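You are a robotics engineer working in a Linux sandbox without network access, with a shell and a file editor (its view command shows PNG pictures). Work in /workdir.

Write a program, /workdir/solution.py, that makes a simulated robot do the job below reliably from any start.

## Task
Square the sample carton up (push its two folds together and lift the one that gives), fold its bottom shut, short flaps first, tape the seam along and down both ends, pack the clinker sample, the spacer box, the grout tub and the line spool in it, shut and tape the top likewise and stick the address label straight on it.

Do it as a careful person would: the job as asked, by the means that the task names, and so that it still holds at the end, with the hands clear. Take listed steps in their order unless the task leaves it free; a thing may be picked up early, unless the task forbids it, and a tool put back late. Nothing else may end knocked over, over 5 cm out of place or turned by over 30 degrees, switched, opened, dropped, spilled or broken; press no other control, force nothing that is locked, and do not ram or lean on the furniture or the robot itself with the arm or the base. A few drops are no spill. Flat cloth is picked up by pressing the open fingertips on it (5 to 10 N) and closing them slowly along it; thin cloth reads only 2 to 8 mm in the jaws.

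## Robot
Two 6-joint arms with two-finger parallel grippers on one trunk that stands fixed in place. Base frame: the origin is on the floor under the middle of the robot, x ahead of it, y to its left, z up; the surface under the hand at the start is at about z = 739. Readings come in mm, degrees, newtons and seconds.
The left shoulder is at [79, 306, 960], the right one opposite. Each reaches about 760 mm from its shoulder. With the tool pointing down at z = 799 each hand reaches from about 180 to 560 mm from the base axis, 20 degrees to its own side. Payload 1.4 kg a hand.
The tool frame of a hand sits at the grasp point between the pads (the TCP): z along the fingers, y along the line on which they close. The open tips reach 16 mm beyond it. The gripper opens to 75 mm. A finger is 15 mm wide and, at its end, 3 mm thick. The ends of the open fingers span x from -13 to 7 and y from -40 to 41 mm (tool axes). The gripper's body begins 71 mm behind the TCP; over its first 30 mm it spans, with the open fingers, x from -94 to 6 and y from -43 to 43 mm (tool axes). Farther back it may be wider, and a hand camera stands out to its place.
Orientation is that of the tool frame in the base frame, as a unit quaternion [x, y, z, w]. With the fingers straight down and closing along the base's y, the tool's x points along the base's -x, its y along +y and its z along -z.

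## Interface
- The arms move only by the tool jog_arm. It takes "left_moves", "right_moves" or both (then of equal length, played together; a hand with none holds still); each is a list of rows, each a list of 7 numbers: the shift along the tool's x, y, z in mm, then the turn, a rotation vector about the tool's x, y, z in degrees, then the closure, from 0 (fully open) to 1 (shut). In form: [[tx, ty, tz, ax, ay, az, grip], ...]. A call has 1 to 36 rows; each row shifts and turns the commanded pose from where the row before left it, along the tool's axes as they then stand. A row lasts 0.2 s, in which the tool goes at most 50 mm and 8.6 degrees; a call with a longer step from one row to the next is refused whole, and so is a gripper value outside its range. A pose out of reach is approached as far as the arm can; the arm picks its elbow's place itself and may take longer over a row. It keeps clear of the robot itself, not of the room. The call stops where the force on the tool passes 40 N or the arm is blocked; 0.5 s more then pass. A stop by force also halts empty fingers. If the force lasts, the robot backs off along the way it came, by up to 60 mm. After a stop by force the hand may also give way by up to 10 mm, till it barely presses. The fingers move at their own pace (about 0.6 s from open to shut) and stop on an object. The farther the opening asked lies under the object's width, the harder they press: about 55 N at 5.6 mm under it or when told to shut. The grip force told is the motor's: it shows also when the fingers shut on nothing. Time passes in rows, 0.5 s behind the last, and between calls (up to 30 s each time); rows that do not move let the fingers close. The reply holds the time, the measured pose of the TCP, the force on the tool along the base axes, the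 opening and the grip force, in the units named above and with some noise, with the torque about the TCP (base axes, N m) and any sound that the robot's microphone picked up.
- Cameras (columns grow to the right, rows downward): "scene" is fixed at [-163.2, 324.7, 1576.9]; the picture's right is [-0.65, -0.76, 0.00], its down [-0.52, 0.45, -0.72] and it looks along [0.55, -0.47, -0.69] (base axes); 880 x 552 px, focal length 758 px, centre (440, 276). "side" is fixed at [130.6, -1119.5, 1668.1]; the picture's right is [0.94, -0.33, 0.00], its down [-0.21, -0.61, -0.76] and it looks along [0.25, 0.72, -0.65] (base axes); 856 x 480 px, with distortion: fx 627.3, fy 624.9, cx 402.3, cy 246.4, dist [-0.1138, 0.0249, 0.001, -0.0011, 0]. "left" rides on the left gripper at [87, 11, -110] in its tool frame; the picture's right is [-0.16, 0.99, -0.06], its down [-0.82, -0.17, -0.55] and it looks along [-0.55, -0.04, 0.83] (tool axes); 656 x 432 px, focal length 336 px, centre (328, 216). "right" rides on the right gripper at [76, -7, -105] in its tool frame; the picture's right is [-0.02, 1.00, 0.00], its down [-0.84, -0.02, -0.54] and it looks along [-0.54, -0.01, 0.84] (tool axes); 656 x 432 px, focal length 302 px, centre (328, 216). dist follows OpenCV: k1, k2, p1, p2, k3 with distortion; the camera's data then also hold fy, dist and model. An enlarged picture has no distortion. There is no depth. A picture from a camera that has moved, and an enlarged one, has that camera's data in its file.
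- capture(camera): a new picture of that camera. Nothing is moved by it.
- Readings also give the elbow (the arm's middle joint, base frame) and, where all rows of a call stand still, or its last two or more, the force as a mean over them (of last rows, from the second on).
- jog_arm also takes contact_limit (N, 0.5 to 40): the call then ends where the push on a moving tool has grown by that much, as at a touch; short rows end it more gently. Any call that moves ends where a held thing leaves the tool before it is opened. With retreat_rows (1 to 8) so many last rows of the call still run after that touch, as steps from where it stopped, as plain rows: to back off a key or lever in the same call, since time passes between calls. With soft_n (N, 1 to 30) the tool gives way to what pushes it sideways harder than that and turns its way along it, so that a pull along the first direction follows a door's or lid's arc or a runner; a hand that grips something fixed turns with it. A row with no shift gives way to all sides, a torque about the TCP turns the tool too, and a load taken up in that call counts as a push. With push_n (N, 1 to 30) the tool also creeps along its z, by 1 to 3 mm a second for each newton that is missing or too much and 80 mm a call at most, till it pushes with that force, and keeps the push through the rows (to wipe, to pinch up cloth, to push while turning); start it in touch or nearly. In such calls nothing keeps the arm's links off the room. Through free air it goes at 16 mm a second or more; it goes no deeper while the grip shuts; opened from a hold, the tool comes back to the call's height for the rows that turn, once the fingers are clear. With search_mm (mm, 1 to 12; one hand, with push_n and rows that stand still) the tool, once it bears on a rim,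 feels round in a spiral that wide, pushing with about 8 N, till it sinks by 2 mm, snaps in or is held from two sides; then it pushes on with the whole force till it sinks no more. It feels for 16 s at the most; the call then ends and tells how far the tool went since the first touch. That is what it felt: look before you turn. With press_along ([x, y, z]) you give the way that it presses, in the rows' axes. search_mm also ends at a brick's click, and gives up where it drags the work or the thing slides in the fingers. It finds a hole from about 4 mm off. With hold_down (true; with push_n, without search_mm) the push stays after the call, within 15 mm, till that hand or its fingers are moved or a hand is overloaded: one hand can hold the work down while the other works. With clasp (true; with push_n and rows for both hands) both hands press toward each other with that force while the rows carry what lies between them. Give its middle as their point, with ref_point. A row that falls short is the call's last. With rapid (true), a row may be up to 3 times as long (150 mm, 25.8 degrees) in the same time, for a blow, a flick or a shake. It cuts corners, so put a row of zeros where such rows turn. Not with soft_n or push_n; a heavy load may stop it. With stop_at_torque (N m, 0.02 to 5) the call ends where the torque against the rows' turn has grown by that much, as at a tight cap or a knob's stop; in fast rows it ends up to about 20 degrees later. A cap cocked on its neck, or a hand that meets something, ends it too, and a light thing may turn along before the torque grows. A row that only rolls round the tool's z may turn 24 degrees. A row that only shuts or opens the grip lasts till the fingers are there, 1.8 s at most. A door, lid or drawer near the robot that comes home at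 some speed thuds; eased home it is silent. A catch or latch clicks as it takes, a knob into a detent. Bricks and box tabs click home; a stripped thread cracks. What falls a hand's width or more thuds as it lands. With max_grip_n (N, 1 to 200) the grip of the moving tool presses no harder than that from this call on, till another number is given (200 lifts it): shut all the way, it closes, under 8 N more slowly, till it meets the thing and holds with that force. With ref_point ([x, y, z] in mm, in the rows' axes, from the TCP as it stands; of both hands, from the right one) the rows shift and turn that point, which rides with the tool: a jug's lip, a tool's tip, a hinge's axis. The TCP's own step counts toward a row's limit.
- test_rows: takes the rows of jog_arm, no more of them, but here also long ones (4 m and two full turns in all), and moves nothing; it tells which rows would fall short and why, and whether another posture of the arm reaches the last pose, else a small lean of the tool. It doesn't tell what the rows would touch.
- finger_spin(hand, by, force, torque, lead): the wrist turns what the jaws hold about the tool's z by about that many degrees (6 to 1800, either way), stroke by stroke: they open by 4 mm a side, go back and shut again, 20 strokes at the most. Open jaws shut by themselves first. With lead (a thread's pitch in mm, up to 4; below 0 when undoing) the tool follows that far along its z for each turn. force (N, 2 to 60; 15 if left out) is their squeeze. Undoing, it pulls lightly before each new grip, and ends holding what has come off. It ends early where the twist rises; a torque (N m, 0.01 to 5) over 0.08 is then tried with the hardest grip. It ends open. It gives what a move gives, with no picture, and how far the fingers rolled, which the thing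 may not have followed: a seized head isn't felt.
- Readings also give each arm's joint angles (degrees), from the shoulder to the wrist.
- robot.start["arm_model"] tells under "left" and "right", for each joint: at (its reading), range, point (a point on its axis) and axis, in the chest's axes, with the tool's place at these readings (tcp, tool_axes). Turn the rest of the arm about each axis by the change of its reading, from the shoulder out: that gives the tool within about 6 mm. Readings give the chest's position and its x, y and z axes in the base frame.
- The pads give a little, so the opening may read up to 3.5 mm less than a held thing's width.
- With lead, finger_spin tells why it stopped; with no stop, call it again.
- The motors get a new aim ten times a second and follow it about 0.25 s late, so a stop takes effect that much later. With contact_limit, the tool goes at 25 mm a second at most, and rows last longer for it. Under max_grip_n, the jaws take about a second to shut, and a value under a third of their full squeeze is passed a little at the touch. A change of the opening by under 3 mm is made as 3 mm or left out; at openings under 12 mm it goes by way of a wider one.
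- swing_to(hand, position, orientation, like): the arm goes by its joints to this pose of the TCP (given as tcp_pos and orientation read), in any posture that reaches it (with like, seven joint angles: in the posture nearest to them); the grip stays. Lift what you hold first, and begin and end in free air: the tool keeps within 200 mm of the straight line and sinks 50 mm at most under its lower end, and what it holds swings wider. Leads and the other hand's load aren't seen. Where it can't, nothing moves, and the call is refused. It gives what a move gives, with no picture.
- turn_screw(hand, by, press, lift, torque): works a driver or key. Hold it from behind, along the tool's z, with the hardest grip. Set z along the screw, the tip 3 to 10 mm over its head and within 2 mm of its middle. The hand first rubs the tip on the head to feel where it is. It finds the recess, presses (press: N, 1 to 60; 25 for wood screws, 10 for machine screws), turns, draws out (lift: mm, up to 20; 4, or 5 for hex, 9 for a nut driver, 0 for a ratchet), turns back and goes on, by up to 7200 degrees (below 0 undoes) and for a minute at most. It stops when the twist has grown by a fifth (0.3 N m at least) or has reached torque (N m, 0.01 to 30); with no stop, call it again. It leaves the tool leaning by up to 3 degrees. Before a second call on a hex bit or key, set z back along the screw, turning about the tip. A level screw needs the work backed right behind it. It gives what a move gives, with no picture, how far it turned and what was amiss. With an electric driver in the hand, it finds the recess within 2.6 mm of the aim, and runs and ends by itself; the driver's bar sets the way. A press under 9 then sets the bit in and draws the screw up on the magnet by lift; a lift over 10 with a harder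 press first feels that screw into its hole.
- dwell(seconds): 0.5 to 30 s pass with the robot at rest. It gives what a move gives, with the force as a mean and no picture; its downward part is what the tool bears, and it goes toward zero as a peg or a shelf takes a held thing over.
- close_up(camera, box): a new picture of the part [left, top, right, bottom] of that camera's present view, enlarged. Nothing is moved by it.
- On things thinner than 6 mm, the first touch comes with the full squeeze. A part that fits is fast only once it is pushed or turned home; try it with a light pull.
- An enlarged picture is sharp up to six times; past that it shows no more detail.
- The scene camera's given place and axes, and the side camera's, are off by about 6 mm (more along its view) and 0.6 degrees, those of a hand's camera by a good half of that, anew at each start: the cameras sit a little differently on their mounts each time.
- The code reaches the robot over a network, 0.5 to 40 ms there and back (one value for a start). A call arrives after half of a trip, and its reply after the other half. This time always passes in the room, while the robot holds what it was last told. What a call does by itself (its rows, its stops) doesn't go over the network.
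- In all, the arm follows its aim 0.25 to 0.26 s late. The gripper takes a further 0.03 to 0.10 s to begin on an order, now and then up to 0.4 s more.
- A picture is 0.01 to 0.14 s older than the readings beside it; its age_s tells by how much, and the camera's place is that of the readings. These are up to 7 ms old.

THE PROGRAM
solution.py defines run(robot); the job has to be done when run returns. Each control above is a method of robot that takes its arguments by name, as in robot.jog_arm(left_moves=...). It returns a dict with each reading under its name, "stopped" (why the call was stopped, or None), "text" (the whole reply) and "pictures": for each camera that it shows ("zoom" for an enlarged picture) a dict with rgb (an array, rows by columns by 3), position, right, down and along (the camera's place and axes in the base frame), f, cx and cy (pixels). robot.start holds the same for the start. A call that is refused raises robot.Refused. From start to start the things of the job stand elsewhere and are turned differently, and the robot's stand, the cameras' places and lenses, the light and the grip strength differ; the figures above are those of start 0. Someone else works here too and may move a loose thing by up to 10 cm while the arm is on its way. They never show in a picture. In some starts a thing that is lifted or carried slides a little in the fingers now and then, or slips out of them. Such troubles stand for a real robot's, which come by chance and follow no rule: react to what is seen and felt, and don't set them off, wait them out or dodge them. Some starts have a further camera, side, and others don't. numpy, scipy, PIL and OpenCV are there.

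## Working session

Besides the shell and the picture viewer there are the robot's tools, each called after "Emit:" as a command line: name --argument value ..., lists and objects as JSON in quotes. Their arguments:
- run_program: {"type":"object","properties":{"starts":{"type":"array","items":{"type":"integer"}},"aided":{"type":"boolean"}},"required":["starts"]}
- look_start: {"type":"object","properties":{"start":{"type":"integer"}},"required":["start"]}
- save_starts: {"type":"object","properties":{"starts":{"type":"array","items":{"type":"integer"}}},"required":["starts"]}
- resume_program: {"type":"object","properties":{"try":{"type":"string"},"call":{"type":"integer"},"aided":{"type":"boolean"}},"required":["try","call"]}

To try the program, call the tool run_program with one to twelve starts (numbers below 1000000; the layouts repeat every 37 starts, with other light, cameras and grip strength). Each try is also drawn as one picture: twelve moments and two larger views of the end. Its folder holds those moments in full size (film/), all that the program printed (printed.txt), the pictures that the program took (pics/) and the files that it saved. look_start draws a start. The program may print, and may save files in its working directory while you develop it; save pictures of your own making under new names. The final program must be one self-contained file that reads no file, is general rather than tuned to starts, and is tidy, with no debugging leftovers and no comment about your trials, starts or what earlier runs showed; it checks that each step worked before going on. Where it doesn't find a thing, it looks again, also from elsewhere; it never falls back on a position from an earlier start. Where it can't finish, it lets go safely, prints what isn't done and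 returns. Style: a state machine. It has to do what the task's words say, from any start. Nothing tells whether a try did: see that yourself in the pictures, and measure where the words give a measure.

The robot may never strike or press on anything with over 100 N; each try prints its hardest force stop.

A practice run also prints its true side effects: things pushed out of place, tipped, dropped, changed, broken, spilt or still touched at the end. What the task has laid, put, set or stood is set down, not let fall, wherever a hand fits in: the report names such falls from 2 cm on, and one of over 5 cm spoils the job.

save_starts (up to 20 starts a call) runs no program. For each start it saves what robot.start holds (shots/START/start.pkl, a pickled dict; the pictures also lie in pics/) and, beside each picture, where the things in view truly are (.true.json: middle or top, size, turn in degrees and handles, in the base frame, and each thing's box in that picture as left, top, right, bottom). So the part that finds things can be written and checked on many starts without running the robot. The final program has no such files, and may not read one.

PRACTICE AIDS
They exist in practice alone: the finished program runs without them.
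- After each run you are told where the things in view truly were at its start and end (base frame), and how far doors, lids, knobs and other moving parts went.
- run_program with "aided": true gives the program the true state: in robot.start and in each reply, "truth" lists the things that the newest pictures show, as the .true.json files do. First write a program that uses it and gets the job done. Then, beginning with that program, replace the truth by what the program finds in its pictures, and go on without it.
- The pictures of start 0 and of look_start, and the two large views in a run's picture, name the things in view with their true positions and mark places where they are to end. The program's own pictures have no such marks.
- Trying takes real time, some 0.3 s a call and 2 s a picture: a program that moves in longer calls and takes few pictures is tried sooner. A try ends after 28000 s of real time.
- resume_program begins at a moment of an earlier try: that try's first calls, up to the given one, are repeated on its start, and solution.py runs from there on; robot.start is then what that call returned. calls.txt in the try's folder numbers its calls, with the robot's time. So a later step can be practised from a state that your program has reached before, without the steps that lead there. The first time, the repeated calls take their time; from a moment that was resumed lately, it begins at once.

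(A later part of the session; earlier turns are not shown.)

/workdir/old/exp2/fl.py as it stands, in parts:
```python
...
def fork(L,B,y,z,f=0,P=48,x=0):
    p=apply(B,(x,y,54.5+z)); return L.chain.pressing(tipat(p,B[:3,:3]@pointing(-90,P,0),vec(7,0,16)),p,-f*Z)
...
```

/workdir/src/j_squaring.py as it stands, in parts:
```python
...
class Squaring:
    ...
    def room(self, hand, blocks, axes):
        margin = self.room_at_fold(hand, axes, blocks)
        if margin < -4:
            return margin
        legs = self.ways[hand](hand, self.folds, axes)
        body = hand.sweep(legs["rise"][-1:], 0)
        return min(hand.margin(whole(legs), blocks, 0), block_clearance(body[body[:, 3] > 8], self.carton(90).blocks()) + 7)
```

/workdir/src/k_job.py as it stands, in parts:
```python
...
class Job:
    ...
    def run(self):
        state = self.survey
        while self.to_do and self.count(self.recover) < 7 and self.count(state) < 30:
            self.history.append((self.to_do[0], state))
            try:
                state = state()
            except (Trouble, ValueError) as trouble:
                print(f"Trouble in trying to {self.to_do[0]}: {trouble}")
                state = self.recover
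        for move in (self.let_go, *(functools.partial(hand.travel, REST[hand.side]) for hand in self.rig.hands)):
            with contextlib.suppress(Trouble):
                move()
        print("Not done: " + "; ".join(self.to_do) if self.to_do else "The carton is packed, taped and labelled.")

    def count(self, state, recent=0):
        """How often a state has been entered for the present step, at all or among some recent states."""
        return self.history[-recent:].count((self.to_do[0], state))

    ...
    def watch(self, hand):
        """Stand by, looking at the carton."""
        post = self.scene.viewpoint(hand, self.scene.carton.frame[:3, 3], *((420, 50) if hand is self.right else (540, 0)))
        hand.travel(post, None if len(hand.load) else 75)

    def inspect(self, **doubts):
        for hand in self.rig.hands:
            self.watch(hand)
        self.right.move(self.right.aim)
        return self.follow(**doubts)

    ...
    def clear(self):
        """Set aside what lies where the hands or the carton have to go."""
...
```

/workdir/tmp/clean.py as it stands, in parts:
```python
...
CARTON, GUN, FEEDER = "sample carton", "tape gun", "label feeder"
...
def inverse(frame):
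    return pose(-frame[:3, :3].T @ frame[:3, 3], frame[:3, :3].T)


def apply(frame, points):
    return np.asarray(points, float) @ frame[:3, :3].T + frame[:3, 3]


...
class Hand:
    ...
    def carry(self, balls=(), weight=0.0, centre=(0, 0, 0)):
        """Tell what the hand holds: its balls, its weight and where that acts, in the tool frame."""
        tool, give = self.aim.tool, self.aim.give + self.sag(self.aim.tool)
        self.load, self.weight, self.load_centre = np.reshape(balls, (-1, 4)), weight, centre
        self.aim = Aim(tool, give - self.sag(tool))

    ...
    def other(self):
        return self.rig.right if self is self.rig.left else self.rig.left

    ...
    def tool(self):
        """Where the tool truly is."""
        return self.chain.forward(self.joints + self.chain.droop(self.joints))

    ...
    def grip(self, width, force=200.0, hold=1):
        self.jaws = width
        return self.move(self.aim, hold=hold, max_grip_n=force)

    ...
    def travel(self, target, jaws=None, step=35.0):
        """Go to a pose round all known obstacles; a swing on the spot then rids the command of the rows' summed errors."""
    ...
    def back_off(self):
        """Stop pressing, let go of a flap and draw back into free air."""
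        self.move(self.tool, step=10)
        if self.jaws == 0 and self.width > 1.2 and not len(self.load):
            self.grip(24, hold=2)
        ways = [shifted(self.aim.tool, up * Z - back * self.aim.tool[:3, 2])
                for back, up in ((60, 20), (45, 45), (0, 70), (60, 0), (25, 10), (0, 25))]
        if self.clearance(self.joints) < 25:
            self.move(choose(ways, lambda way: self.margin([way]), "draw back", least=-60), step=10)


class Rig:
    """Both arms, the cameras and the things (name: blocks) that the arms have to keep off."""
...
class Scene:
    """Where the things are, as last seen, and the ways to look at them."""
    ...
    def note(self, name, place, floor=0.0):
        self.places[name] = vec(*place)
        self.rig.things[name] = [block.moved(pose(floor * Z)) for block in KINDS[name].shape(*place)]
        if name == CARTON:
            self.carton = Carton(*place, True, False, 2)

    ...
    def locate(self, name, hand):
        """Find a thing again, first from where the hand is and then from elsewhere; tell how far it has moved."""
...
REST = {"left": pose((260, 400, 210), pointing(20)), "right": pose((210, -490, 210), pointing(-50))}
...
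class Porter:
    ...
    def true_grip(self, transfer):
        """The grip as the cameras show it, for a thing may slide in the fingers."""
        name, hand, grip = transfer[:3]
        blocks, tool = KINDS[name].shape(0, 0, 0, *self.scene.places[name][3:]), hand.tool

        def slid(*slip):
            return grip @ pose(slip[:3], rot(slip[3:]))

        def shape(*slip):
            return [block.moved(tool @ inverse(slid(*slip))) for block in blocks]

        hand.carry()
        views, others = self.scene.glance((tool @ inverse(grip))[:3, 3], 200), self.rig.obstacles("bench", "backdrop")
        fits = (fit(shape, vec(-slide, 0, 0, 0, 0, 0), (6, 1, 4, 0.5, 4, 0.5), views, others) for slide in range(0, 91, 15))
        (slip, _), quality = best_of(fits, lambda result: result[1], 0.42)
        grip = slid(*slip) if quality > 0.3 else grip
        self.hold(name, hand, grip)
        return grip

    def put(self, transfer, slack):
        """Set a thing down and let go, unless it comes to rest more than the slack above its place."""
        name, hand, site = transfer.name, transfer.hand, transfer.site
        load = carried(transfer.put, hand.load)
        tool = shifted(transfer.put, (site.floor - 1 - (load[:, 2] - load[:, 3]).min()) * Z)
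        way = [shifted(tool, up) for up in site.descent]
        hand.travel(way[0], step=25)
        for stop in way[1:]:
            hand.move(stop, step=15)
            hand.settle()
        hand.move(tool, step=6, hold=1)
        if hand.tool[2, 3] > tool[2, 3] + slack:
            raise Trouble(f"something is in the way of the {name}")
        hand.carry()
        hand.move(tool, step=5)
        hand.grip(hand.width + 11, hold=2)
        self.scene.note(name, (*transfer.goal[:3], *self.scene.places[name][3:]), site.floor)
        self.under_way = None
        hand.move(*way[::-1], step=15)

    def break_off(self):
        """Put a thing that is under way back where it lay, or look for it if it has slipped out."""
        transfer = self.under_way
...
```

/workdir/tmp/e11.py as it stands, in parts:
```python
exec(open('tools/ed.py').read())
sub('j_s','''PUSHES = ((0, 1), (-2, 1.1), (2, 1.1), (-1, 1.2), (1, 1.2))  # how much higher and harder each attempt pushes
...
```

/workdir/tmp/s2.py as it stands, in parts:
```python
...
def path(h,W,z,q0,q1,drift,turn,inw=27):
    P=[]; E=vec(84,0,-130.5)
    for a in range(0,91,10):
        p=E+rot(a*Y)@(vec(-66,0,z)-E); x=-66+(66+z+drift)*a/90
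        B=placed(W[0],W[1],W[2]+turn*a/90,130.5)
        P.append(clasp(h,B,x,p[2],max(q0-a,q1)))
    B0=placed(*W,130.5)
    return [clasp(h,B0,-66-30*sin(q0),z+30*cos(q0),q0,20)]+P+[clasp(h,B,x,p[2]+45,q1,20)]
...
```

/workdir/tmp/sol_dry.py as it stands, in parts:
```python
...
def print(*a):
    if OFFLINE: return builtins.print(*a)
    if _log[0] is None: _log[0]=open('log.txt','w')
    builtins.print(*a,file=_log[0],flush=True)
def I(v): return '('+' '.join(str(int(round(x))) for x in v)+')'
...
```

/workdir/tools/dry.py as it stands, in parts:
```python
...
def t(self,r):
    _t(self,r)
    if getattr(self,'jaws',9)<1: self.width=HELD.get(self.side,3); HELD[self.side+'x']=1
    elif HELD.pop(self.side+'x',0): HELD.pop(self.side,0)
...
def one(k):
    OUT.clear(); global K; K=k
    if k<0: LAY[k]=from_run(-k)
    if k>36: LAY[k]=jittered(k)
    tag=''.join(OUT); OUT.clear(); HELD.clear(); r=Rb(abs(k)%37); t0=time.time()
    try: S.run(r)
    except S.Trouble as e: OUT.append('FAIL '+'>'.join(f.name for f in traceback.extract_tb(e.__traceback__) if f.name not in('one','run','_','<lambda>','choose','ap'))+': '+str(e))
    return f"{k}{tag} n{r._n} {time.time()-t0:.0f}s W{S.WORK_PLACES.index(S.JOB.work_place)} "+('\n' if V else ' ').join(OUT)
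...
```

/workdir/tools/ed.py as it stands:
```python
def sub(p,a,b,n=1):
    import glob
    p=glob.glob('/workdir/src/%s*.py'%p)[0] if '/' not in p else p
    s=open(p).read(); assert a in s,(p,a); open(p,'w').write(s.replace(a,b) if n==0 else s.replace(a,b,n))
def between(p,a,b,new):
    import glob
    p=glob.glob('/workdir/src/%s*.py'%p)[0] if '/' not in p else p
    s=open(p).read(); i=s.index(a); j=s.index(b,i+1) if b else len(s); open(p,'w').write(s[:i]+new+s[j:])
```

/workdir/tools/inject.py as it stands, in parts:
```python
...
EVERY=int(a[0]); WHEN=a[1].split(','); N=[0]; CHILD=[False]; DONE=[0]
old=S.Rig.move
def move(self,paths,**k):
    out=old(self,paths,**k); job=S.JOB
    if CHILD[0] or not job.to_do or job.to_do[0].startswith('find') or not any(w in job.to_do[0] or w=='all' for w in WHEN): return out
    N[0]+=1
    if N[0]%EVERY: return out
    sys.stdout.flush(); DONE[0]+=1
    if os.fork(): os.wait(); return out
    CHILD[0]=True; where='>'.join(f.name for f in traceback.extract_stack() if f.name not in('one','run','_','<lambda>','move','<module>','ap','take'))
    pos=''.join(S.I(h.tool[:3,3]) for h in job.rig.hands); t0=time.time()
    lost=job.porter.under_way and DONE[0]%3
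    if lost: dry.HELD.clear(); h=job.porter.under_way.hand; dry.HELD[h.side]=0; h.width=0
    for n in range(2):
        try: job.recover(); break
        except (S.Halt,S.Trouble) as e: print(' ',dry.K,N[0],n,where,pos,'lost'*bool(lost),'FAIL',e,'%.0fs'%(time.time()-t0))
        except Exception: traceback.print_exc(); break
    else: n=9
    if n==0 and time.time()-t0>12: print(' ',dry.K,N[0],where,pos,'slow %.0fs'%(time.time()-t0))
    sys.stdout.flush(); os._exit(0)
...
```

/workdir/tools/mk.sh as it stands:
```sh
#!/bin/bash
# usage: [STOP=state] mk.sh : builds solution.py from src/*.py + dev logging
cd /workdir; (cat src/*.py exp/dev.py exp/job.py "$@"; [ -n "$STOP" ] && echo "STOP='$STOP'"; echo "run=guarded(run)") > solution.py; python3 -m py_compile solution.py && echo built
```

```bash
cd /workdir && cat > tmp/e12.py <<'E'
exec(open('tools/ed.py').read())
sub('k','''    def inspect(self, **doubts):
        for hand in self.rig.hands:
            self.watch(hand)
        self.right.move(self.right.aim)
''','''    def watch_with_both(self):
        """A right hand that has reached across draws back first; where a hand finds no way, the other one makes room."""
        across = self.right.tool[1, 3] > -60
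        for hand in self.rig.hands[::-1] if across else self.rig.hands:
            try:
                self.watch(hand)
            except Trouble:
                hand.other.travel(REST[hand.other.side])
                self.watch(hand)
                self.watch(hand.other)

    def inspect(self, **doubts):
        self.watch_with_both()
        self.right.move(self.right.aim)
''')
sub('k','''        for hand in self.rig.hands:
            self.watch(hand)
        return self.scene.locate(CARTON, self.right)
''','''        self.watch_with_both()
        return self.scene.locate(CARTON, self.right)
''')
sub('j_p','''        hand.carry()
        hand.move(tool, step=5)
        hand.grip(hand.width + 11, hold=2)
        self.scene.note(name, (*transfer.goal[:3], *self.scene.places[name][3:]), site.floor)
        self.under_way = None
''','''        self.scene.note(name, (*transfer.goal[:3], *self.scene.places[name][3:]), site.floor)
        self.under_way = None
        hand.carry()
        hand.move(tool, step=5)
        hand.grip(hand.width + 11, hold=2)
''')
sub('d','''        """Stop pressing, let go of a flap and draw back into free air."""''','''        """Stop pressing, let go of what is gripped but not carried, and draw back into free air."""''')
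sub('d','self.grip(24, hold=2)','self.grip(self.width + 21, hold=2)')
sub('k','''            with contextlib.suppress(Trouble):
                move()
''','''            with contextlib.suppress(Trouble, ValueError):
                move()
''')
E
python3 tmp/e12.py && tools/mk.sh && export PYTHONWARNINGS=ignore && (timeout 570 python3 -u tools/inject.py 5 all 5 7 > tmp/inj1.txt 2>&1 & timeout 570 python3 -u tools/inject.py 5 all 8 22 > tmp/inj2.txt 2>&1; wait); cat tmp/inj1.txt tmp/inj2.txt
```

```text
built
Traceback (most recent call last):
  File "/workdir/tools/inject.py", line 19, in move
    try: job.recover(); break
         ~~~~~~~~~~~^^
  File "/workdir/solution.py", line 2815, in <lambda>
    old=getattr(cls,name); new=functools.wraps(old)(lambda *a,**k:f(old,*a,**k)); setattr(cls,name,new)
                                                                  ~^^^^^^^^^^^^
  File "/workdir/solution.py", line 2843, in _
    try: out=old(self)
             ~~~^^^^^^
  File "/workdir/solution.py", line 2083, in recover
    self.scene.read_flaps()
    ~~~~~~~~~~~~~~~~~~~~~^^
  File "/workdir/solution.py", line 1606, in read_flaps
    front = self.flap_angle(FRONT, 0.15 * self.tape_shows()[0])
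  File "/workdir/solution.py", line 1570, in flap_angle
    return max((quality + benefit * (abs(angle - self.carton.flaps[k]) < 12), angle) for (angle,), quality in fits)[1]
           ~~~^^^^^^^^^^^^^^^^^^^^^^^^^^^^^^^^^^^^^^^^^^^^^^^^^^^^^^^^^^^^^^^^^^^^^^^^^^^^^^^^^^^^^^^^^^^^^^^^^^^^^
  File "/workdir/solution.py", line 1570, in <genexpr>
    return max((quality + benefit * (abs(angle - self.carton.flaps[k]) < 12), angle) for (angle,), quality in fits)[1]
                                                                                                              ^^^^
  File "/workdir/solution.py", line 1569, in <genexpr>
    fits = (fit(lambda angle: [self.carton.flap(k, angle)], [start], [2], self.views, others) for start in range(-18, 91, 6))
            ~~~^^^^^^^^^^^^^^^^^^^^^^^^^^^^^^^^^^^^^^^^^^^^^^^^^^^^^^^^^^^^^^^^^^^^^^^^^^^^^^
  File "/workdir/solution.py", line 992, in fit
    pixels = view.project(points)
             ^^^^^^^^^^^^
AttributeError: 'NoneType' object has no attribute 'project'
Traceback (most recent call last):
  File "/workdir/tools/inject.py", line 19, in move
    try: job.recover(); break
         ~~~~~~~~~~~^^
  File "/workdir/solution.py", line 2815, in <lambda>
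    old=getattr(cls,name); new=functools.wraps(old)(lambda *a,**k:f(old,*a,**k)); setattr(cls,name,new)
                                                                  ~^^^^^^^^^^^^
  File "/workdir/solution.py", line 2843, in _
    try: out=old(self)
             ~~~^^^^^^
  File "/workdir/solution.py", line 2083, in recover
    self.scene.read_flaps()
    ~~~~~~~~~~~~~~~~~~~~~^^
  File "/workdir/solution.py", line 1606, in read_flaps
    front = self.flap_angle(FRONT, 0.15 * self.tape_shows()[0])
  File "/workdir/solution.py", line 1570, in flap_angle
    return max((quality + benefit * (abs(angle - self.carton.flaps[k]) < 12), angle) for (angle,), quality in fits)[1]
           ~~~^^^^^^^^^^^^^^^^^^^^^^^^^^^^^^^^^^^^^^^^^^^^^^^^^^^^^^^^^^^^^^^^^^^^^^^^^^^^^^^^^^^^^^^^^^^^^^^^^^^^^
  File "/workdir/solution.py", line 1570, in <genexpr>
    return max((quality + benefit * (abs(angle - self.carton.flaps[k]) < 12), angle) for (angle,), quality in fits)[1]
                                                                                                              ^^^^
  File "/workdir/solution.py", line 1569, in <genexpr>
    fits = (fit(lambda angle: [self.carton.flap(k, angle)], [start], [2], self.views, others) for start in range(-18, 91, 6))
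            ~~~^^^^^^^^^^^^^^^^^^^^^^^^^^^^^^^^^^^^^^^^^^^^^^^^^^^^^^^^^^^^^^^^^^^^^^^^^^^^^^
  File "/workdir/solution.py", line 992, in fit
    pixels = view.project(points)
             ^^^^^^^^^^^^
AttributeError: 'NoneType' object has no attribute 'project'
Traceback (most recent call last):
  File "/workdir/tools/inject.py", line 19, in move
    try: job.recover(); break
         ~~~~~~~~~~~^^
  File "/workdir/solution.py", line 2815, in <lambda>
    old=getattr(cls,name); new=functools.wraps(old)(lambda *a,**k:f(old,*a,**k)); setattr(cls,name,new)
                                                                  ~^^^^^^^^^^^^
  File "/workdir/solution.py", line 2843, in _
    try: out=old(self)
             ~~~^^^^^^
  File "/workdir/solution.py", line 2083, in recover
    self.scene.read_flaps()
    ~~~~~~~~~~~~~~~~~~~~~^^
  File "/workdir/solution.py", line 1606, in read_flaps
    front = self.flap_angle(FRONT, 0.15 * self.tape_shows()[0])
  File "/workdir/solution.py", line 1570, in flap_angle
    return max((quality + benefit * (abs(angle - self.carton.flaps[k]) < 12), angle) for (angle,), quality in fits)[1]
           ~~~^^^^^^^^^^^^^^^^^^^^^^^^^^^^^^^^^^^^^^^^^^^^^^^^^^^^^^^^^^^^^^^^^^^^^^^^^^^^^^^^^^^^^^^^^^^^^^^^^^^^^
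  File "/workdir/solution.py", line 1570, in <genexpr>
    return max((quality + benefit * (abs(angle - self.carton.flaps[k]) < 12), angle) for (angle,), quality in fits)[1]
                                                                                                              ^^^^
  File "/workdir/solution.py", line 1569, in <genexpr>
    fits = (fit(lambda angle: [self.carton.flap(k, angle)], [start], [2], self.views, others) for start in range(-18, 91, 6))
            ~~~^^^^^^^^^^^^^^^^^^^^^^^^^^^^^^^^^^^^^^^^^^^^^^^^^^^^^^^^^^^^^^^^^^^^^^^^^^^^^^
  File "/workdir/solution.py", line 992, in fit
    pixels = view.project(points)
             ^^^^^^^^^^^^
AttributeError: 'NoneType' object has no attribute 'project'
Traceback (most recent call last):
  File "/workdir/tools/inject.py", line 19, in move
    try: job.recover(); break
         ~~~~~~~~~~~^^
  File "/workdir/solution.py", line 2815, in <lambda>
    old=getattr(cls,name); new=functools.wraps(old)(lambda *a,**k:f(old,*a,**k)); setattr(cls,name,new)
                                                                  ~^^^^^^^^^^^^
  File "/workdir/solution.py", line 2843, in _
    try: out=old(self)
             ~~~^^^^^^
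  File "/workdir/solution.py", line 2083, in recover
    self.scene.read_flaps()
    ~~~~~~~~~~~~~~~~~~~~~^^
  File "/workdir/solution.py", line 1606, in read_flaps
    front = self.flap_angle(FRONT, 0.15 * self.tape_shows()[0])
  File "/workdir/solution.py", line 1570, in flap_angle
    return max((quality + benefit * (abs(angle - self.carton.flaps[k]) < 12), angle) for (angle,), quality in fits)[1]
           ~~~^^^^^^^^^^^^^^^^^^^^^^^^^^^^^^^^^^^^^^^^^^^^^^^^^^^^^^^^^^^^^^^^^^^^^^^^^^^^^^^^^^^^^^^^^^^^^^^^^^^^^
  File "/workdir/solution.py", line 1570, in <genexpr>
    return max((quality + benefit * (abs(angle - self.carton.flaps[k]) < 12), angle) for (angle,), quality in fits)[1]
                                                                                                              ^^^^
  File "/workdir/solution.py", line 1569, in <genexpr>
    fits = (fit(lambda angle: [self.carton.flap(k, angle)], [start], [2], self.views, others) for start in range(-18, 91, 6))
            ~~~^^^^^^^^^^^^^^^^^^^^^^^^^^^^^^^^^^^^^^^^^^^^^^^^^^^^^^^^^^^^^^^^^^^^^^^^^^^^^^
  File "/workdir/solution.py", line 992, in fit
    pixels = view.project(points)
             ^^^^^^^^^^^^
AttributeError: 'NoneType' object has no attribute 'project'
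Traceback (most recent call last):
  File "/workdir/tools/inject.py", line 19, in move
    try: job.recover(); break
         ~~~~~~~~~~~^^
  File "/workdir/solution.py", line 2815, in <lambda>
    old=getattr(cls,name); new=functools.wraps(old)(lambda *a,**k:f(old,*a,**k)); setattr(cls,name,new)
                                                                  ~^^^^^^^^^^^^
  File "/workdir/solution.py", line 2843, in _
    try: out=old(self)
             ~~~^^^^^^
  File "/workdir/solution.py", line 2083, in recover
    self.scene.read_flaps()
    ~~~~~~~~~~~~~~~~~~~~~^^
  File "/workdir/solution.py", line 1606, in read_flaps
    front = self.flap_angle(FRONT, 0.15 * self.tape_shows()[0])
  File "/workdir/solution.py", line 1570, in flap_angle
    return max((quality + benefit * (abs(angle - self.carton.flaps[k]) < 12), angle) for (angle,), quality in fits)[1]
           ~~~^^^^^^^^^^^^^^^^^^^^^^^^^^^^^^^^^^^^^^^^^^^^^^^^^^^^^^^^^^^^^^^^^^^^^^^^^^^^^^^^^^^^^^^^^^^^^^^^^^^^^
  File "/workdir/solution.py", line 1570, in <genexpr>
    return max((quality + benefit * (abs(angle - self.carton.flaps[k]) < 12), angle) for (angle,), quality in fits)[1]
                                                                                                              ^^^^
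  File "/workdir/solution.py", line 1569, in <genexpr>
    fits = (fit(lambda angle: [self.carton.flap(k, angle)], [start], [2], self.views, others) for start in range(-18, 91, 6))
            ~~~^^^^^^^^^^^^^^^^^^^^^^^^^^^^^^^^^^^^^^^^^^^^^^^^^^^^^^^^^^^^^^^^^^^^^^^^^^^^^^
  File "/workdir/solution.py", line 992, in fit
    pixels = view.project(points)
             ^^^^^^^^^^^^
AttributeError: 'NoneType' object has no attribute 'project'
Traceback (most recent call last):
  File "/workdir/tools/inject.py", line 19, in move
    try: job.recover(); break
         ~~~~~~~~~~~^^
  File "/workdir/solution.py", line 2815, in <lambda>
    old=getattr(cls,name); new=functools.wraps(old)(lambda *a,**k:f(old,*a,**k)); setattr(cls,name,new)
                                                                  ~^^^^^^^^^^^^
  File "/workdir/solution.py", line 2843, in _
    try: out=old(self)
             ~~~^^^^^^
  File "/workdir/solution.py", line 2083, in recover
    self.scene.read_flaps()
    ~~~~~~~~~~~~~~~~~~~~~^^
  File "/workdir/solution.py", line 1606, in read_flaps
    front = self.flap_angle(FRONT, 0.15 * self.tape_shows()[0])
  File "/workdir/solution.py", line 1570, in flap_angle
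    return max((quality + benefit * (abs(angle - self.carton.flaps[k]) < 12), angle) for (angle,), quality in fits)[1]
           ~~~^^^^^^^^^^^^^^^^^^^^^^^^^^^^^^^^^^^^^^^^^^^^^^^^^^^^^^^^^^^^^^^^^^^^^^^^^^^^^^^^^^^^^^^^^^^^^^^^^^^^^
  File "/workdir/solution.py", line 1570, in <genexpr>
    return max((quality + benefit * (abs(angle - self.carton.flaps[k]) < 12), angle) for (angle,), quality in fits)[1]
                                                                                                              ^^^^
  File "/workdir/solution.py", line 1569, in <genexpr>
    fits = (fit(lambda angle: [self.carton.flap(k, angle)], [start], [2], self.views, others) for start in range(-18, 91, 6))
            ~~~^^^^^^^^^^^^^^^^^^^^^^^^^^^^^^^^^^^^^^^^^^^^^^^^^^^^^^^^^^^^^^^^^^^^^^^^^^^^^^
  File "/workdir/solution.py", line 992, in fit
    pixels = view.project(points)
             ^^^^^^^^^^^^
AttributeError: 'NoneType' object has no attribute 'project'
Traceback (most recent call last):
  File "/workdir/tools/inject.py", line 19, in move
    try: job.recover(); break
         ~~~~~~~~~~~^^
  File "/workdir/solution.py", line 2815, in <lambda>
    old=getattr(cls,name); new=functools.wraps(old)(lambda *a,**k:f(old,*a,**k)); setattr(cls,name,new)
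                                                                  ~^^^^^^^^^^^^
  File "/workdir/solution.py", line 2843, in _
    try: out=old(self)
             ~~~^^^^^^
  File "/workdir/solution.py", line 2083, in recover
    self.scene.read_flaps()
    ~~~~~~~~~~~~~~~~~~~~~^^
  File "/workdir/solution.py", line 1606, in read_flaps
    front = self.flap_angle(FRONT, 0.15 * self.tape_shows()[0])
  File "/workdir/solution.py", line 1570, in flap_angle
    return max((quality + benefit * (abs(angle - self.carton.flaps[k]) < 12), angle) for (angle,), quality in fits)[1]
           ~~~^^^^^^^^^^^^^^^^^^^^^^^^^^^^^^^^^^^^^^^^^^^^^^^^^^^^^^^^^^^^^^^^^^^^^^^^^^^^^^^^^^^^^^^^^^^^^^^^^^^^^
  File "/workdir/solution.py", line 1570, in <genexpr>
    return max((quality + benefit * (abs(angle - self.carton.flaps[k]) < 12), angle) for (angle,), quality in fits)[1]
                                                                                                              ^^^^
  File "/workdir/solution.py", line 1569, in <genexpr>
    fits = (fit(lambda angle: [self.carton.flap(k, angle)], [start], [2], self.views, others) for start in range(-18, 91, 6))
            ~~~^^^^^^^^^^^^^^^^^^^^^^^^^^^^^^^^^^^^^^^^^^^^^^^^^^^^^^^^^^^^^^^^^^^^^^^^^^^^^^
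  File "/workdir/solution.py", line 992, in fit
    pixels = view.project(points)
             ^^^^^^^^^^^^
AttributeError: 'NoneType' object has no attribute 'project'
Traceback (most recent call last):
  File "/workdir/tools/inject.py", line 19, in move
    try: job.recover(); break
         ~~~~~~~~~~~^^
  File "/workdir/solution.py", line 2815, in <lambda>
    old=getattr(cls,name); new=functools.wraps(old)(lambda *a,**k:f(old,*a,**k)); setattr(cls,name,new)
                                                                  ~^^^^^^^^^^^^
  File "/workdir/solution.py", line 2843, in _
    try: out=old(self)
             ~~~^^^^^^
  File "/workdir/solution.py", line 2083, in recover
    self.scene.read_flaps()
    ~~~~~~~~~~~~~~~~~~~~~^^
  File "/workdir/solution.py", line 1606, in read_flaps
    front = self.flap_angle(FRONT, 0.15 * self.tape_shows()[0])
  File "/workdir/solution.py", line 1570, in flap_angle
    return max((quality + benefit * (abs(angle - self.carton.flaps[k]) < 12), angle) for (angle,), quality in fits)[1]
           ~~~^^^^^^^^^^^^^^^^^^^^^^^^^^^^^^^^^^^^^^^^^^^^^^^^^^^^^^^^^^^^^^^^^^^^^^^^^^^^^^^^^^^^^^^^^^^^^^^^^^^^^
  File "/workdir/solution.py", line 1570, in <genexpr>
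    return max((quality + benefit * (abs(angle - self.carton.flaps[k]) < 12), angle) for (angle,), quality in fits)[1]
                                                                                                              ^^^^
  File "/workdir/solution.py", line 1569, in <genexpr>
    fits = (fit(lambda angle: [self.carton.flap(k, angle)], [start], [2], self.views, others) for start in range(-18, 91, 6))
            ~~~^^^^^^^^^^^^^^^^^^^^^^^^^^^^^^^^^^^^^^^^^^^^^^^^^^^^^^^^^^^^^^^^^^^^^^^^^^^^^^
  File "/workdir/solution.py", line 992, in fit
    pixels = view.project(points)
             ^^^^^^^^^^^^
AttributeError: 'NoneType' object has no attribute 'project'
Traceback (most recent call last):
  File "/workdir/tools/inject.py", line 19, in move
    try: job.recover(); break
         ~~~~~~~~~~~^^
  File "/workdir/solution.py", line 2815, in <lambda>
    old=getattr(cls,name); new=functools.wraps(old)(lambda *a,**k:f(old,*a,**k)); setattr(cls,name,new)
                                                                  ~^^^^^^^^^^^^
  File "/workdir/solution.py", line 2843, in _
    try: out=old(self)
             ~~~^^^^^^
  File "/workdir/solution.py", line 2083, in recover
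    self.scene.read_flaps()
    ~~~~~~~~~~~~~~~~~~~~~^^
  File "/workdir/solution.py", line 1606, in read_flaps
    front = self.flap_angle(FRONT, 0.15 * self.tape_shows()[0])
  File "/workdir/solution.py", line 1570, in flap_angle
    return max((quality + benefit * (abs(angle - self.carton.flaps[k]) < 12), angle) for (angle,), quality in fits)[1]
           ~~~^^^^^^^^^^^^^^^^^^^^^^^^^^^^^^^^^^^^^^^^^^^^^^^^^^^^^^^^^^^^^^^^^^^^^^^^^^^^^^^^^^^^^^^^^^^^^^^^^^^^^
  File "/workdir/solution.py", line 1570, in <genexpr>
    return max((quality + benefit * (abs(angle - self.carton.flaps[k]) < 12), angle) for (angle,), quality in fits)[1]
                                                                                                              ^^^^
< truncated lines 247-1673 >
...e 1570, in flap_angle
    return max((quality + benefit * (abs(angle - self.carton.flaps[k]) < 12), angle) for (angle,), quality in fits)[1]
           ~~~^^^^^^^^^^^^^^^^^^^^^^^^^^^^^^^^^^^^^^^^^^^^^^^^^^^^^^^^^^^^^^^^^^^^^^^^^^^^^^^^^^^^^^^^^^^^^^^^^^^^^
  File "/workdir/solution.py", line 1570, in <genexpr>
    return max((quality + benefit * (abs(angle - self.carton.flaps[k]) < 12), angle) for (angle,), quality in fits)[1]
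                                                                                                              ^^^^
  File "/workdir/solution.py", line 1569, in <genexpr>
    fits = (fit(lambda angle: [self.carton.flap(k, angle)], [start], [2], self.views, others) for start in range(-18, 91, 6))
            ~~~^^^^^^^^^^^^^^^^^^^^^^^^^^^^^^^^^^^^^^^^^^^^^^^^^^^^^^^^^^^^^^^^^^^^^^^^^^^^^^
  File "/workdir/solution.py", line 992, in fit
    pixels = view.project(points)
             ^^^^^^^^^^^^
AttributeError: 'NoneType' object has no attribute 'project'
Traceback (most recent call last):
  File "/workdir/tools/inject.py", line 19, in move
    try: job.recover(); break
         ~~~~~~~~~~~^^
  File "/workdir/solution.py", line 2815, in <lambda>
    old=getattr(cls,name); new=functools.wraps(old)(lambda *a,**k:f(old,*a,**k)); setattr(cls,name,new)
                                                                  ~^^^^^^^^^^^^
  File "/workdir/solution.py", line 2843, in _
    try: out=old(self)
             ~~~^^^^^^
  File "/workdir/solution.py", line 2083, in recover
    self.scene.read_flaps()
    ~~~~~~~~~~~~~~~~~~~~~^^
  File "/workdir/solution.py", line 1606, in read_flaps
    front = self.flap_angle(FRONT, 0.15 * self.tape_shows()[0])
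  File "/workdir/solution.py", line 1570, in flap_angle
    return max((quality + benefit * (abs(angle - self.carton.flaps[k]) < 12), angle) for (angle,), quality in fits)[1]
           ~~~^^^^^^^^^^^^^^^^^^^^^^^^^^^^^^^^^^^^^^^^^^^^^^^^^^^^^^^^^^^^^^^^^^^^^^^^^^^^^^^^^^^^^^^^^^^^^^^^^^^^^
  File "/workdir/solution.py", line 1570, in <genexpr>
    return max((quality + benefit * (abs(angle - self.carton.flaps[k]) < 12), angle) for (angle,), quality in fits)[1]
                                                                                                              ^^^^
  File "/workdir/solution.py", line 1569, in <genexpr>
    fits = (fit(lambda angle: [self.carton.flap(k, angle)], [start], [2], self.views, others) for start in range(-18, 91, 6))
            ~~~^^^^^^^^^^^^^^^^^^^^^^^^^^^^^^^^^^^^^^^^^^^^^^^^^^^^^^^^^^^^^^^^^^^^^^^^^^^^^^
  File "/workdir/solution.py", line 992, in fit
    pixels = view.project(points)
             ^^^^^^^^^^^^
AttributeError: 'NoneType' object has no attribute 'project'
Traceback (most recent call last):
  File "/workdir/tools/inject.py", line 19, in move
    try: job.recover(); break
         ~~~~~~~~~~~^^
  File "/workdir/solution.py", line 2815, in <lambda>
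    old=getattr(cls,name); new=functools.wraps(old)(lambda *a,**k:f(old,*a,**k)); setattr(cls,name,new)
                                                                  ~^^^^^^^^^^^^
  File "/workdir/solution.py", line 2843, in _
    try: out=old(self)
             ~~~^^^^^^
  File "/workdir/solution.py", line 2083, in recover
    self.scene.read_flaps()
    ~~~~~~~~~~~~~~~~~~~~~^^
  File "/workdir/solution.py", line 1606, in read_flaps
    front = self.flap_angle(FRONT, 0.15 * self.tape_shows()[0])
  File "/workdir/solution.py", line 1570, in flap_angle
    return max((quality + benefit * (abs(angle - self.carton.flaps[k]) < 12), angle) for (angle,), quality in fits)[1]
           ~~~^^^^^^^^^^^^^^^^^^^^^^^^^^^^^^^^^^^^^^^^^^^^^^^^^^^^^^^^^^^^^^^^^^^^^^^^^^^^^^^^^^^^^^^^^^^^^^^^^^^^^
  File "/workdir/solution.py", line 1570, in <genexpr>
    return max((quality + benefit * (abs(angle - self.carton.flaps[k]) < 12), angle) for (angle,), quality in fits)[1]
                                                                                                              ^^^^
  File "/workdir/solution.py", line 1569, in <genexpr>
    fits = (fit(lambda angle: [self.carton.flap(k, angle)], [start], [2], self.views, others) for start in range(-18, 91, 6))
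            ~~~^^^^^^^^^^^^^^^^^^^^^^^^^^^^^^^^^^^^^^^^^^^^^^^^^^^^^^^^^^^^^^^^^^^^^^^^^^^^^^
  File "/workdir/solution.py", line 992, in fit
    pixels = view.project(points)
             ^^^^^^^^^^^^
AttributeError: 'NoneType' object has no attribute 'project'
Traceback (most recent call last):
  File "/workdir/tools/inject.py", line 19, in move
    try: job.recover(); break
         ~~~~~~~~~~~^^
  File "/workdir/solution.py", line 2815, in <lambda>
    old=getattr(cls,name); new=functools.wraps(old)(lambda *a,**k:f(old,*a,**k)); setattr(cls,name,new)
                                                                  ~^^^^^^^^^^^^
  File "/workdir/solution.py", line 2843, in _
    try: out=old(self)
             ~~~^^^^^^
  File "/workdir/solution.py", line 2083, in recover
    self.scene.read_flaps()
    ~~~~~~~~~~~~~~~~~~~~~^^
  File "/workdir/solution.py", line 1606, in read_flaps
    front = self.flap_angle(FRONT, 0.15 * self.tape_shows()[0])
  File "/workdir/solution.py", line 1570, in flap_angle
    return max((quality + benefit * (abs(angle - self.carton.flaps[k]) < 12), angle) for (angle,), quality in fits)[1]
           ~~~^^^^^^^^^^^^^^^^^^^^^^^^^^^^^^^^^^^^^^^^^^^^^^^^^^^^^^^^^^^^^^^^^^^^^^^^^^^^^^^^^^^^^^^^^^^^^^^^^^^^^
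  File "/workdir/solution.py", line 1570, in <genexpr>
    return max((quality + benefit * (abs(angle - self.carton.flaps[k]) < 12), angle) for (angle,), quality in fits)[1]
                                                                                                              ^^^^
  File "/workdir/solution.py", line 1569, in <genexpr>
    fits = (fit(lambda angle: [self.carton.flap(k, angle)], [start], [2], self.views, others) for start in range(-18, 91, 6))
            ~~~^^^^^^^^^^^^^^^^^^^^^^^^^^^^^^^^^^^^^^^^^^^^^^^^^^^^^^^^^^^^^^^^^^^^^^^^^^^^^^
  File "/workdir/solution.py", line 992, in fit
    pixels = view.project(points)
             ^^^^^^^^^^^^
AttributeError: 'NoneType' object has no attribute 'project'
Traceback (most recent call last):
  File "/workdir/tools/inject.py", line 19, in move
    try: job.recover(); break
         ~~~~~~~~~~~^^
  File "/workdir/solution.py", line 2815, in <lambda>
    old=getattr(cls,name); new=functools.wraps(old)(lambda *a,**k:f(old,*a,**k)); setattr(cls,name,new)
                                                                  ~^^^^^^^^^^^^
  File "/workdir/solution.py", line 2843, in _
    try: out=old(self)
             ~~~^^^^^^
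  File "/workdir/solution.py", line 2083, in recover
    self.scene.read_flaps()
    ~~~~~~~~~~~~~~~~~~~~~^^
  File "/workdir/solution.py", line 1606, in read_flaps
    front = self.flap_angle(FRONT, 0.15 * self.tape_shows()[0])
  File "/workdir/solution.py", line 1570, in flap_angle
    return max((quality + benefit * (abs(angle - self.carton.flaps[k]) < 12), angle) for (angle,), quality in fits)[1]
           ~~~^^^^^^^^^^^^^^^^^^^^^^^^^^^^^^^^^^^^^^^^^^^^^^^^^^^^^^^^^^^^^^^^^^^^^^^^^^^^^^^^^^^^^^^^^^^^^^^^^^^^^
  File "/workdir/solution.py", line 1570, in <genexpr>
    return max((quality + benefit * (abs(angle - self.carton.flaps[k]) < 12), angle) for (angle,), quality in fits)[1]
                                                                                                              ^^^^
  File "/workdir/solution.py", line 1569, in <genexpr>
    fits = (fit(lambda angle: [self.carton.flap(k, angle)], [start], [2], self.views, others) for start in range(-18, 91, 6))
            ~~~^^^^^^^^^^^^^^^^^^^^^^^^^^^^^^^^^^^^^^^^^^^^^^^^^^^^^^^^^^^^^^^^^^^^^^^^^^^^^^
  File "/workdir/solution.py", line 992, in fit
    pixels = view.project(points)
             ^^^^^^^^^^^^
AttributeError: 'NoneType' object has no attribute 'project'
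Traceback (most recent call last):
  File "/workdir/tools/inject.py", line 19, in move
    try: job.recover(); break
         ~~~~~~~~~~~^^
  File "/workdir/solution.py", line 2815, in <lambda>
    old=getattr(cls,name); new=functools.wraps(old)(lambda *a,**k:f(old,*a,**k)); setattr(cls,name,new)
                                                                  ~^^^^^^^^^^^^
  File "/workdir/solution.py", line 2843, in _
    try: out=old(self)
             ~~~^^^^^^
  File "/workdir/solution.py", line 2083, in recover
    self.scene.read_flaps()
    ~~~~~~~~~~~~~~~~~~~~~^^
  File "/workdir/solution.py", line 1606, in read_flaps
    front = self.flap_angle(FRONT, 0.15 * self.tape_shows()[0])
  File "/workdir/solution.py", line 1570, in flap_angle
    return max((quality + benefit * (abs(angle - self.carton.flaps[k]) < 12), angle) for (angle,), quality in fits)[1]
           ~~~^^^^^^^^^^^^^^^^^^^^^^^^^^^^^^^^^^^^^^^^^^^^^^^^^^^^^^^^^^^^^^^^^^^^^^^^^^^^^^^^^^^^^^^^^^^^^^^^^^^^^
  File "/workdir/solution.py", line 1570, in <genexpr>
    return max((quality + benefit * (abs(angle - self.carton.flaps[k]) < 12), angle) for (angle,), quality in fits)[1]
                                                                                                              ^^^^
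  File "/workdir/solution.py", line 1569, in <genexpr>
    fits = (fit(lambda angle: [self.carton.flap(k, angle)], [start], [2], self.views, others) for start in range(-18, 91, 6))
            ~~~^^^^^^^^^^^^^^^^^^^^^^^^^^^^^^^^^^^^^^^^^^^^^^^^^^^^^^^^^^^^^^^^^^^^^^^^^^^^^^
  File "/workdir/solution.py", line 992, in fit
    pixels = view.project(points)
             ^^^^^^^^^^^^
AttributeError: 'NoneType' object has no attribute 'project'
Traceback (most recent call last):
  File "/workdir/tools/inject.py", line 19, in move
    try: job.recover(); break
         ~~~~~~~~~~~^^
  File "/workdir/solution.py", line 2815, in <lambda>
    old=getattr(cls,name); new=functools.wraps(old)(lambda *a,**k:f(old,*a,**k)); setattr(cls,name,new)
                                                                  ~^^^^^^^^^^^^
  File "/workdir/solution.py", line 2843, in _
    try: out=old(self)
             ~~~^^^^^^
  File "/workdir/solution.py", line 2083, in recover
    self.scene.read_flaps()
    ~~~~~~~~~~~~~~~~~~~~~^^
  File "/workdir/solution.py", line 1606, in read_flaps
    front = self.flap_angle(FRONT, 0.15 * self.tape_shows()[0])
  File "/workdir/solution.py", line 1570, in flap_angle
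    return max((quality + benefit * (abs(angle - self.carton.flaps[k]) < 12), angle) for (angle,), quality in fits)[1]
           ~~~^^^^^^^^^^^^^^^^^^^^^^^^^^^^^^^^^^^^^^^^^^^^^^^^^^^^^^^^^^^^^^^^^^^^^^^^^^^^^^^^^^^^^^^^^^^^^^^^^^^^^
  File "/workdir/solution.py", line 1570, in <genexpr>
    return max((quality + benefit * (abs(angle - self.carton.flaps[k]) < 12), angle) for (angle,), quality in fits)[1]
                                                                                                              ^^^^
  File "/workdir/solution.py", line 1569, in <genexpr>
    fits = (fit(lambda angle: [self.carton.flap(k, angle)], [start], [2], self.views, others) for start in range(-18, 91, 6))
            ~~~^^^^^^^^^^^^^^^^^^^^^^^^^^^^^^^^^^^^^^^^^^^^^^^^^^^^^^^^^^^^^^^^^^^^^^^^^^^^^^
  File "/workdir/solution.py", line 992, in fit
    pixels = view.project(points)
             ^^^^^^^^^^^^
AttributeError: 'NoneType' object has no attribute 'project'
Traceback (most recent call last):
  File "/workdir/tools/inject.py", line 19, in move
    try: job.recover(); break
         ~~~~~~~~~~~^^
  File "/workdir/solution.py", line 2815, in <lambda>
    old=getattr(cls,name); new=functools.wraps(old)(lambda *a,**k:f(old,*a,**k)); setattr(cls,name,new)
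                                                                  ~^^^^^^^^^^^^
  File "/workdir/solution.py", line 2843, in _
    try: out=old(self)
             ~~~^^^^^^
  File "/workdir/solution.py", line 2083, in recover
    self.scene.read_flaps()
    ~~~~~~~~~~~~~~~~~~~~~^^
  File "/workdir/solution.py", line 1606, in read_flaps
    front = self.flap_angle(FRONT, 0.15 * self.tape_shows()[0])
  File "/workdir/solution.py", line 1570, in flap_angle
    return max((quality + benefit * (abs(angle - self.carton.flaps[k]) < 12), angle) for (angle,), quality in fits)[1]
           ~~~^^^^^^^^^^^^^^^^^^^^^^^^^^^^^^^^^^^^^^^^^^^^^^^^^^^^^^^^^^^^^^^^^^^^^^^^^^^^^^^^^^^^^^^^^^^^^^^^^^^^^
  File "/workdir/solution.py", line 1570, in <genexpr>
    return max((quality + benefit * (abs(angle - self.carton.flaps[k]) < 12), angle) for (angle,), quality in fits)[1]
                                                                                                              ^^^^
  File "/workdir/solution.py", line 1569, in <genexpr>
    fits = (fit(lambda angle: [self.carton.flap(k, angle)], [start], [2], self.views, others) for start in range(-18, 91, 6))
            ~~~^^^^^^^^^^^^^^^^^^^^^^^^^^^^^^^^^^^^^^^^^^^^^^^^^^^^^^^^^^^^^^^^^^^^^^^^^^^^^^
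  File "/workdir/solution.py", line 992, in fit
    pixels = view.project(points)
             ^^^^^^^^^^^^
AttributeError: 'NoneType' object has no attribute 'project'
Traceback (most recent call last):
  File "/workdir/tools/inject.py", line 19, in move
    try: job.recover(); break
         ~~~~~~~~~~~^^
  File "/workdir/solution.py", line 2815, in <lambda>
    old=getattr(cls,name); new=functools.wraps(old)(lambda *a,**k:f(old,*a,**k)); setattr(cls,name,new)
                                                                  ~^^^^^^^^^^^^
  File "/workdir/solution.py", line 2843, in _
    try: out=old(self)
             ~~~^^^^^^
  File "/workdir/solution.py", line 2083, in recover
    self.scene.read_flaps()
    ~~~~~~~~~~~~~~~~~~~~~^^
  File "/workdir/solution.py", line 1606, in read_flaps
    front = self.flap_angle(FRONT, 0.15 * self.tape_shows()[0])
  File "/workdir/solution.py", line 1570, in flap_angle
    return max((quality + benefit * (abs(angle - self.carton.flaps[k]) < 12), angle) for (angle,), quality in fits)[1]
           ~~~^^^^^^^^^^^^^^^^^^^^^^^^^^^^^^^^^^^^^^^^^^^^^^^^^^^^^^^^^^^^^^^^^^^^^^^^^^^^^^^^^^^^^^^^^^^^^^^^^^^^^
  File "/workdir/solution.py", line 1570, in <genexpr>
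    return max((quality + benefit * (abs(angle - self.carton.flaps[k]) < 12), angle) for (angle,), quality in fits)[1]
                                                                                                              ^^^^
  File "/workdir/solution.py", line 1569, in <genexpr>
    fits = (fit(lambda angle: [self.carton.flap(k, angle)], [start], [2], self.views, others) for start in range(-18, 91, 6))
            ~~~^^^^^^^^^^^^^^^^^^^^^^^^^^^^^^^^^^^^^^^^^^^^^^^^^^^^^^^^^^^^^^^^^^^^^^^^^^^^^^
  File "/workdir/solution.py", line 992, in fit
    pixels = view.project(points)
             ^^^^^^^^^^^^
AttributeError: 'NoneType' object has no attribute 'project'
22 n530 109s W2 (6 -25 21) R:gun/0 sq 0/35/-36 0/16/-24 R:gun/0 R:gun/0 [6] R:tub [2] R:spo [4] R:sam [3] R:box R:gun/0 R:gun/0 | faults 81
```

```bash
cd /workdir && sed -i 's/^old=S.Rig.move/S.Scene.read_flaps=lambda s:None; old=S.Rig.move/; s/except Exception: traceback.print_exc(); break/except Exception as e: print("  CRASH",where,repr(e)[:80]); break/' tools/inject.py && grep -h "FAIL\|slow\|faults" tmp/inj1.txt tmp/inj2.txt | cut -c1-200 | head -40; grep -h "Error" tmp/inj?.txt | sort | uniq -c
```

```text
5 n567 129s W0 (3 -42 0) R:box (3 -22 10) sq 0/35/-24 0/16/0 R:gun/0 R:gun/0 R:tub L:spo [6] R:spo [4] R:sam L:box [1] R:box R:gun/0 R:gun/0 | faults 86
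7 n531 119s W2 (-1 -12 5) sq 0/35/0 0/16/-24 R:gun/25 R:gun/0 R:tub L:spo [6] R:spo [1] R:sam [0] R:box R:gun/0 R:gun/0 | faults 81
8 n510 118s W0 sq 0/35/-48 0/16/-12 L:tub sq 25/48/-36 0/16/-12 R:gun/0 [7] R:tub [2] R:spo L:sam [4] R:sam [1] R:box R:gun/0 | faults 77
  22 80 0 stand>inspect>watch_with_both>watch>travel (246 29 363)(516 -209 293)  FAIL no room 0s
22 n530 109s W2 (6 -25 21) R:gun/0 sq 0/35/-36 0/16/-24 R:gun/0 R:gun/0 [6] R:tub [2] R:spo [4] R:sam [3] R:box R:gun/0 R:gun/0 | faults 81
     68 AttributeError: 'NoneType' object has no attribute 'project'
```

```bash
cd /workdir && cat > tools/inject2.py <<'E'
# drop injection in the dry run: inject2.py prob layouts... ; a carried thing is lost at a random point of a move; the job goes on to the end of that step
import sys,os; sys.path[:0]=['/workdir/tools','/workdir']
a=sys.argv[1:]; sys.argv=sys.argv[:1]
import dry,time,traceback,random; from dry import S
P=float(a[0]); CHILD=[False]; DONE=[0]
S.Scene.read_flaps=lambda s:None; old=S.Rig.jog
def jog(self,rows,o):
    job=S.JOB; t=job.porter.under_way
    if CHILD[0] or not t or t.hand not in rows: return old(self,rows,o)
    st=[f.name for f in traceback.extract_stack() if f.name not in('one','run','_','<lambda>','move','<module>','ap','jog','<genexpr>')]
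    n=len(rows[t.hand])
    if 'travel' not in st or random.random()>P*n/20: return old(self,rows,o)
    k=random.randrange(n)+1; sys.stdout.flush(); DONE[0]+=1
    if os.fork(): os.wait(); return old(self,rows,o)
    CHILD[0]=True; old(self,{h:r[:k] for h,r in rows.items()},o); h=t.hand; dry.HELD.clear(); dry.HELD[h.side]=0; h.width=0; t0=time.time()
    B=h.tool@S.inverse(t.grip); c=job.scene.carton; step=job.to_do[0]; state=job.recover; E=[]
    info='%s %s %s at%s edge%d carton%s'%(dry.K,'>'.join(st),t.name[-5:],S.I(B[:3,3]),S.apply(S.inverse(job.scene.edge),B[:3,3])[0],S.I(S.apply(S.inverse(c.frame),B[:3,3])[:2]))
    if S.apply(S.inverse(job.scene.edge),B[:3,3])[0]<10: print('  OFF',info); sys.stdout.flush(); os._exit(0)
    if t.name==S.GUN and all(abs(S.apply(S.inverse(c.frame),B[:3,3])[:2])<(110,140)): print('  ONTO',info); sys.stdout.flush(); os._exit(0)
    while step in job.to_do and job.count(job.recover)<4 and job.count(state)<12 and time.time()-t0<150:
        job.history.append((job.to_do[0],state))
        try: state=state()
        except (S.Halt,S.Trouble) as e: E.append(state.__name__+':'+str(e)[:40]+(dry.OUT[-1] if 'no room' in str(e) else '')); state=job.recover
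        except Exception as e: E.append('CRASH'+repr(e)[:60]); break
    if E or step in job.to_do: print('  FAIL' if step in job.to_do else '  ok',info,list(dict.fromkeys(E))[:2],'%.0fs'%(time.time()-t0))
    sys.stdout.flush(); os._exit(0)
S.Rig.jog=jog
for k in a[1:]:
    random.seed(k); DONE[0]=0; o=dry.one(int(k)); print(k,'FAIL'*('FAIL' in o),'drops',DONE[0],flush=True)
E
export PYTHONWARNINGS=ignore; (timeout 570 python3 -u tools/inject2.py 0.7 0 2 4 6 9 11 > tmp/inj1.txt 2>&1 & timeout 570 python3 -u tools/inject2.py 0.7 1 3 5 10 12 13 > tmp/inj2.txt 2>&1; wait); cat tmp/inj1.txt tmp/inj2.txt | cut -c1-230 | head -60
```

```text
  ONTO 0 tape>put>travel e gun at(530 -357 338) edge288 carton(20 -135)
0  drops 9
  FAIL 2 pack>bring>put>travel ample at(447 -99 290) edge147 carton(49 118) ['pack:no roomR:sam', 'pack:no roomR:box'] 8s
2  drops 10
  FAIL 4 tape>travel e gun at(597 -509 167) edge379 carton(-48 -307) ['ready_gun:no roomR:gun/0'] 1s
  FAIL 4 tape>travel e gun at(550 -517 126) edge332 carton(-92 -289) ['ready_gun:no roomR:gun/0'] 1s
4  drops 11
  FAIL 6 pack>bring>put>travel t tub at(574 -82 269) edge331 carton(166 63) ['pack:no room[draw the grout -12 l#2/10:fing-feeder]'] 32s
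6  drops 15
  FAIL 1 tape>travel e gun at(603 -471 155) edge238 carton(-59 -290) ['ready_gun:no roomR:gun/0'] 1s
  ONTO 1 tape>put>travel e gun at(575 -288 343) edge226 carton(24 -123)
  FAIL 1 tape>travel e gun at(615 -465 110) edge251 carton(-45 -292) ['ready_gun:no roomR:gun/0'] 1s
  ONTO 1 tape>put>travel e gun at(564 -306 227) edge214 carton(4 -132)
1  drops 13
  FAIL 3 tape>travel e gun at(616 -465 201) edge388 carton(-8 -281) ['ready_gun:no room[draw the tape  -8 r#0/10:cam-carton]'] 1s
3  drops 11
5  drops 9
  FAIL 10 pack>park>bring>put>travel t tub at(523 142 138) edge316 carton(244 279) ['pack:no roomL:tub', 'pack:no roomR:box'] 35s
  ONTO 10 tape>put>travel e gun at(493 -371 179) edge277 carton(-60 -135)
10  drops 13
  FAIL 12 tape>travel e gun at(612 -477 196) edge385 carton(-18 -289) ['ready_gun:no room[draw the tape  -3 r#4/10:cam-carton]'] 1s
  FAIL 12 pack>bring>put>travel spool at(490 15 226) edge285 carton(147 190) ['pack:no room[draw the line  -3 r#2/10:fing-feeder]', 'pack:there is no room to set the line spool aR:box'] 30s
```

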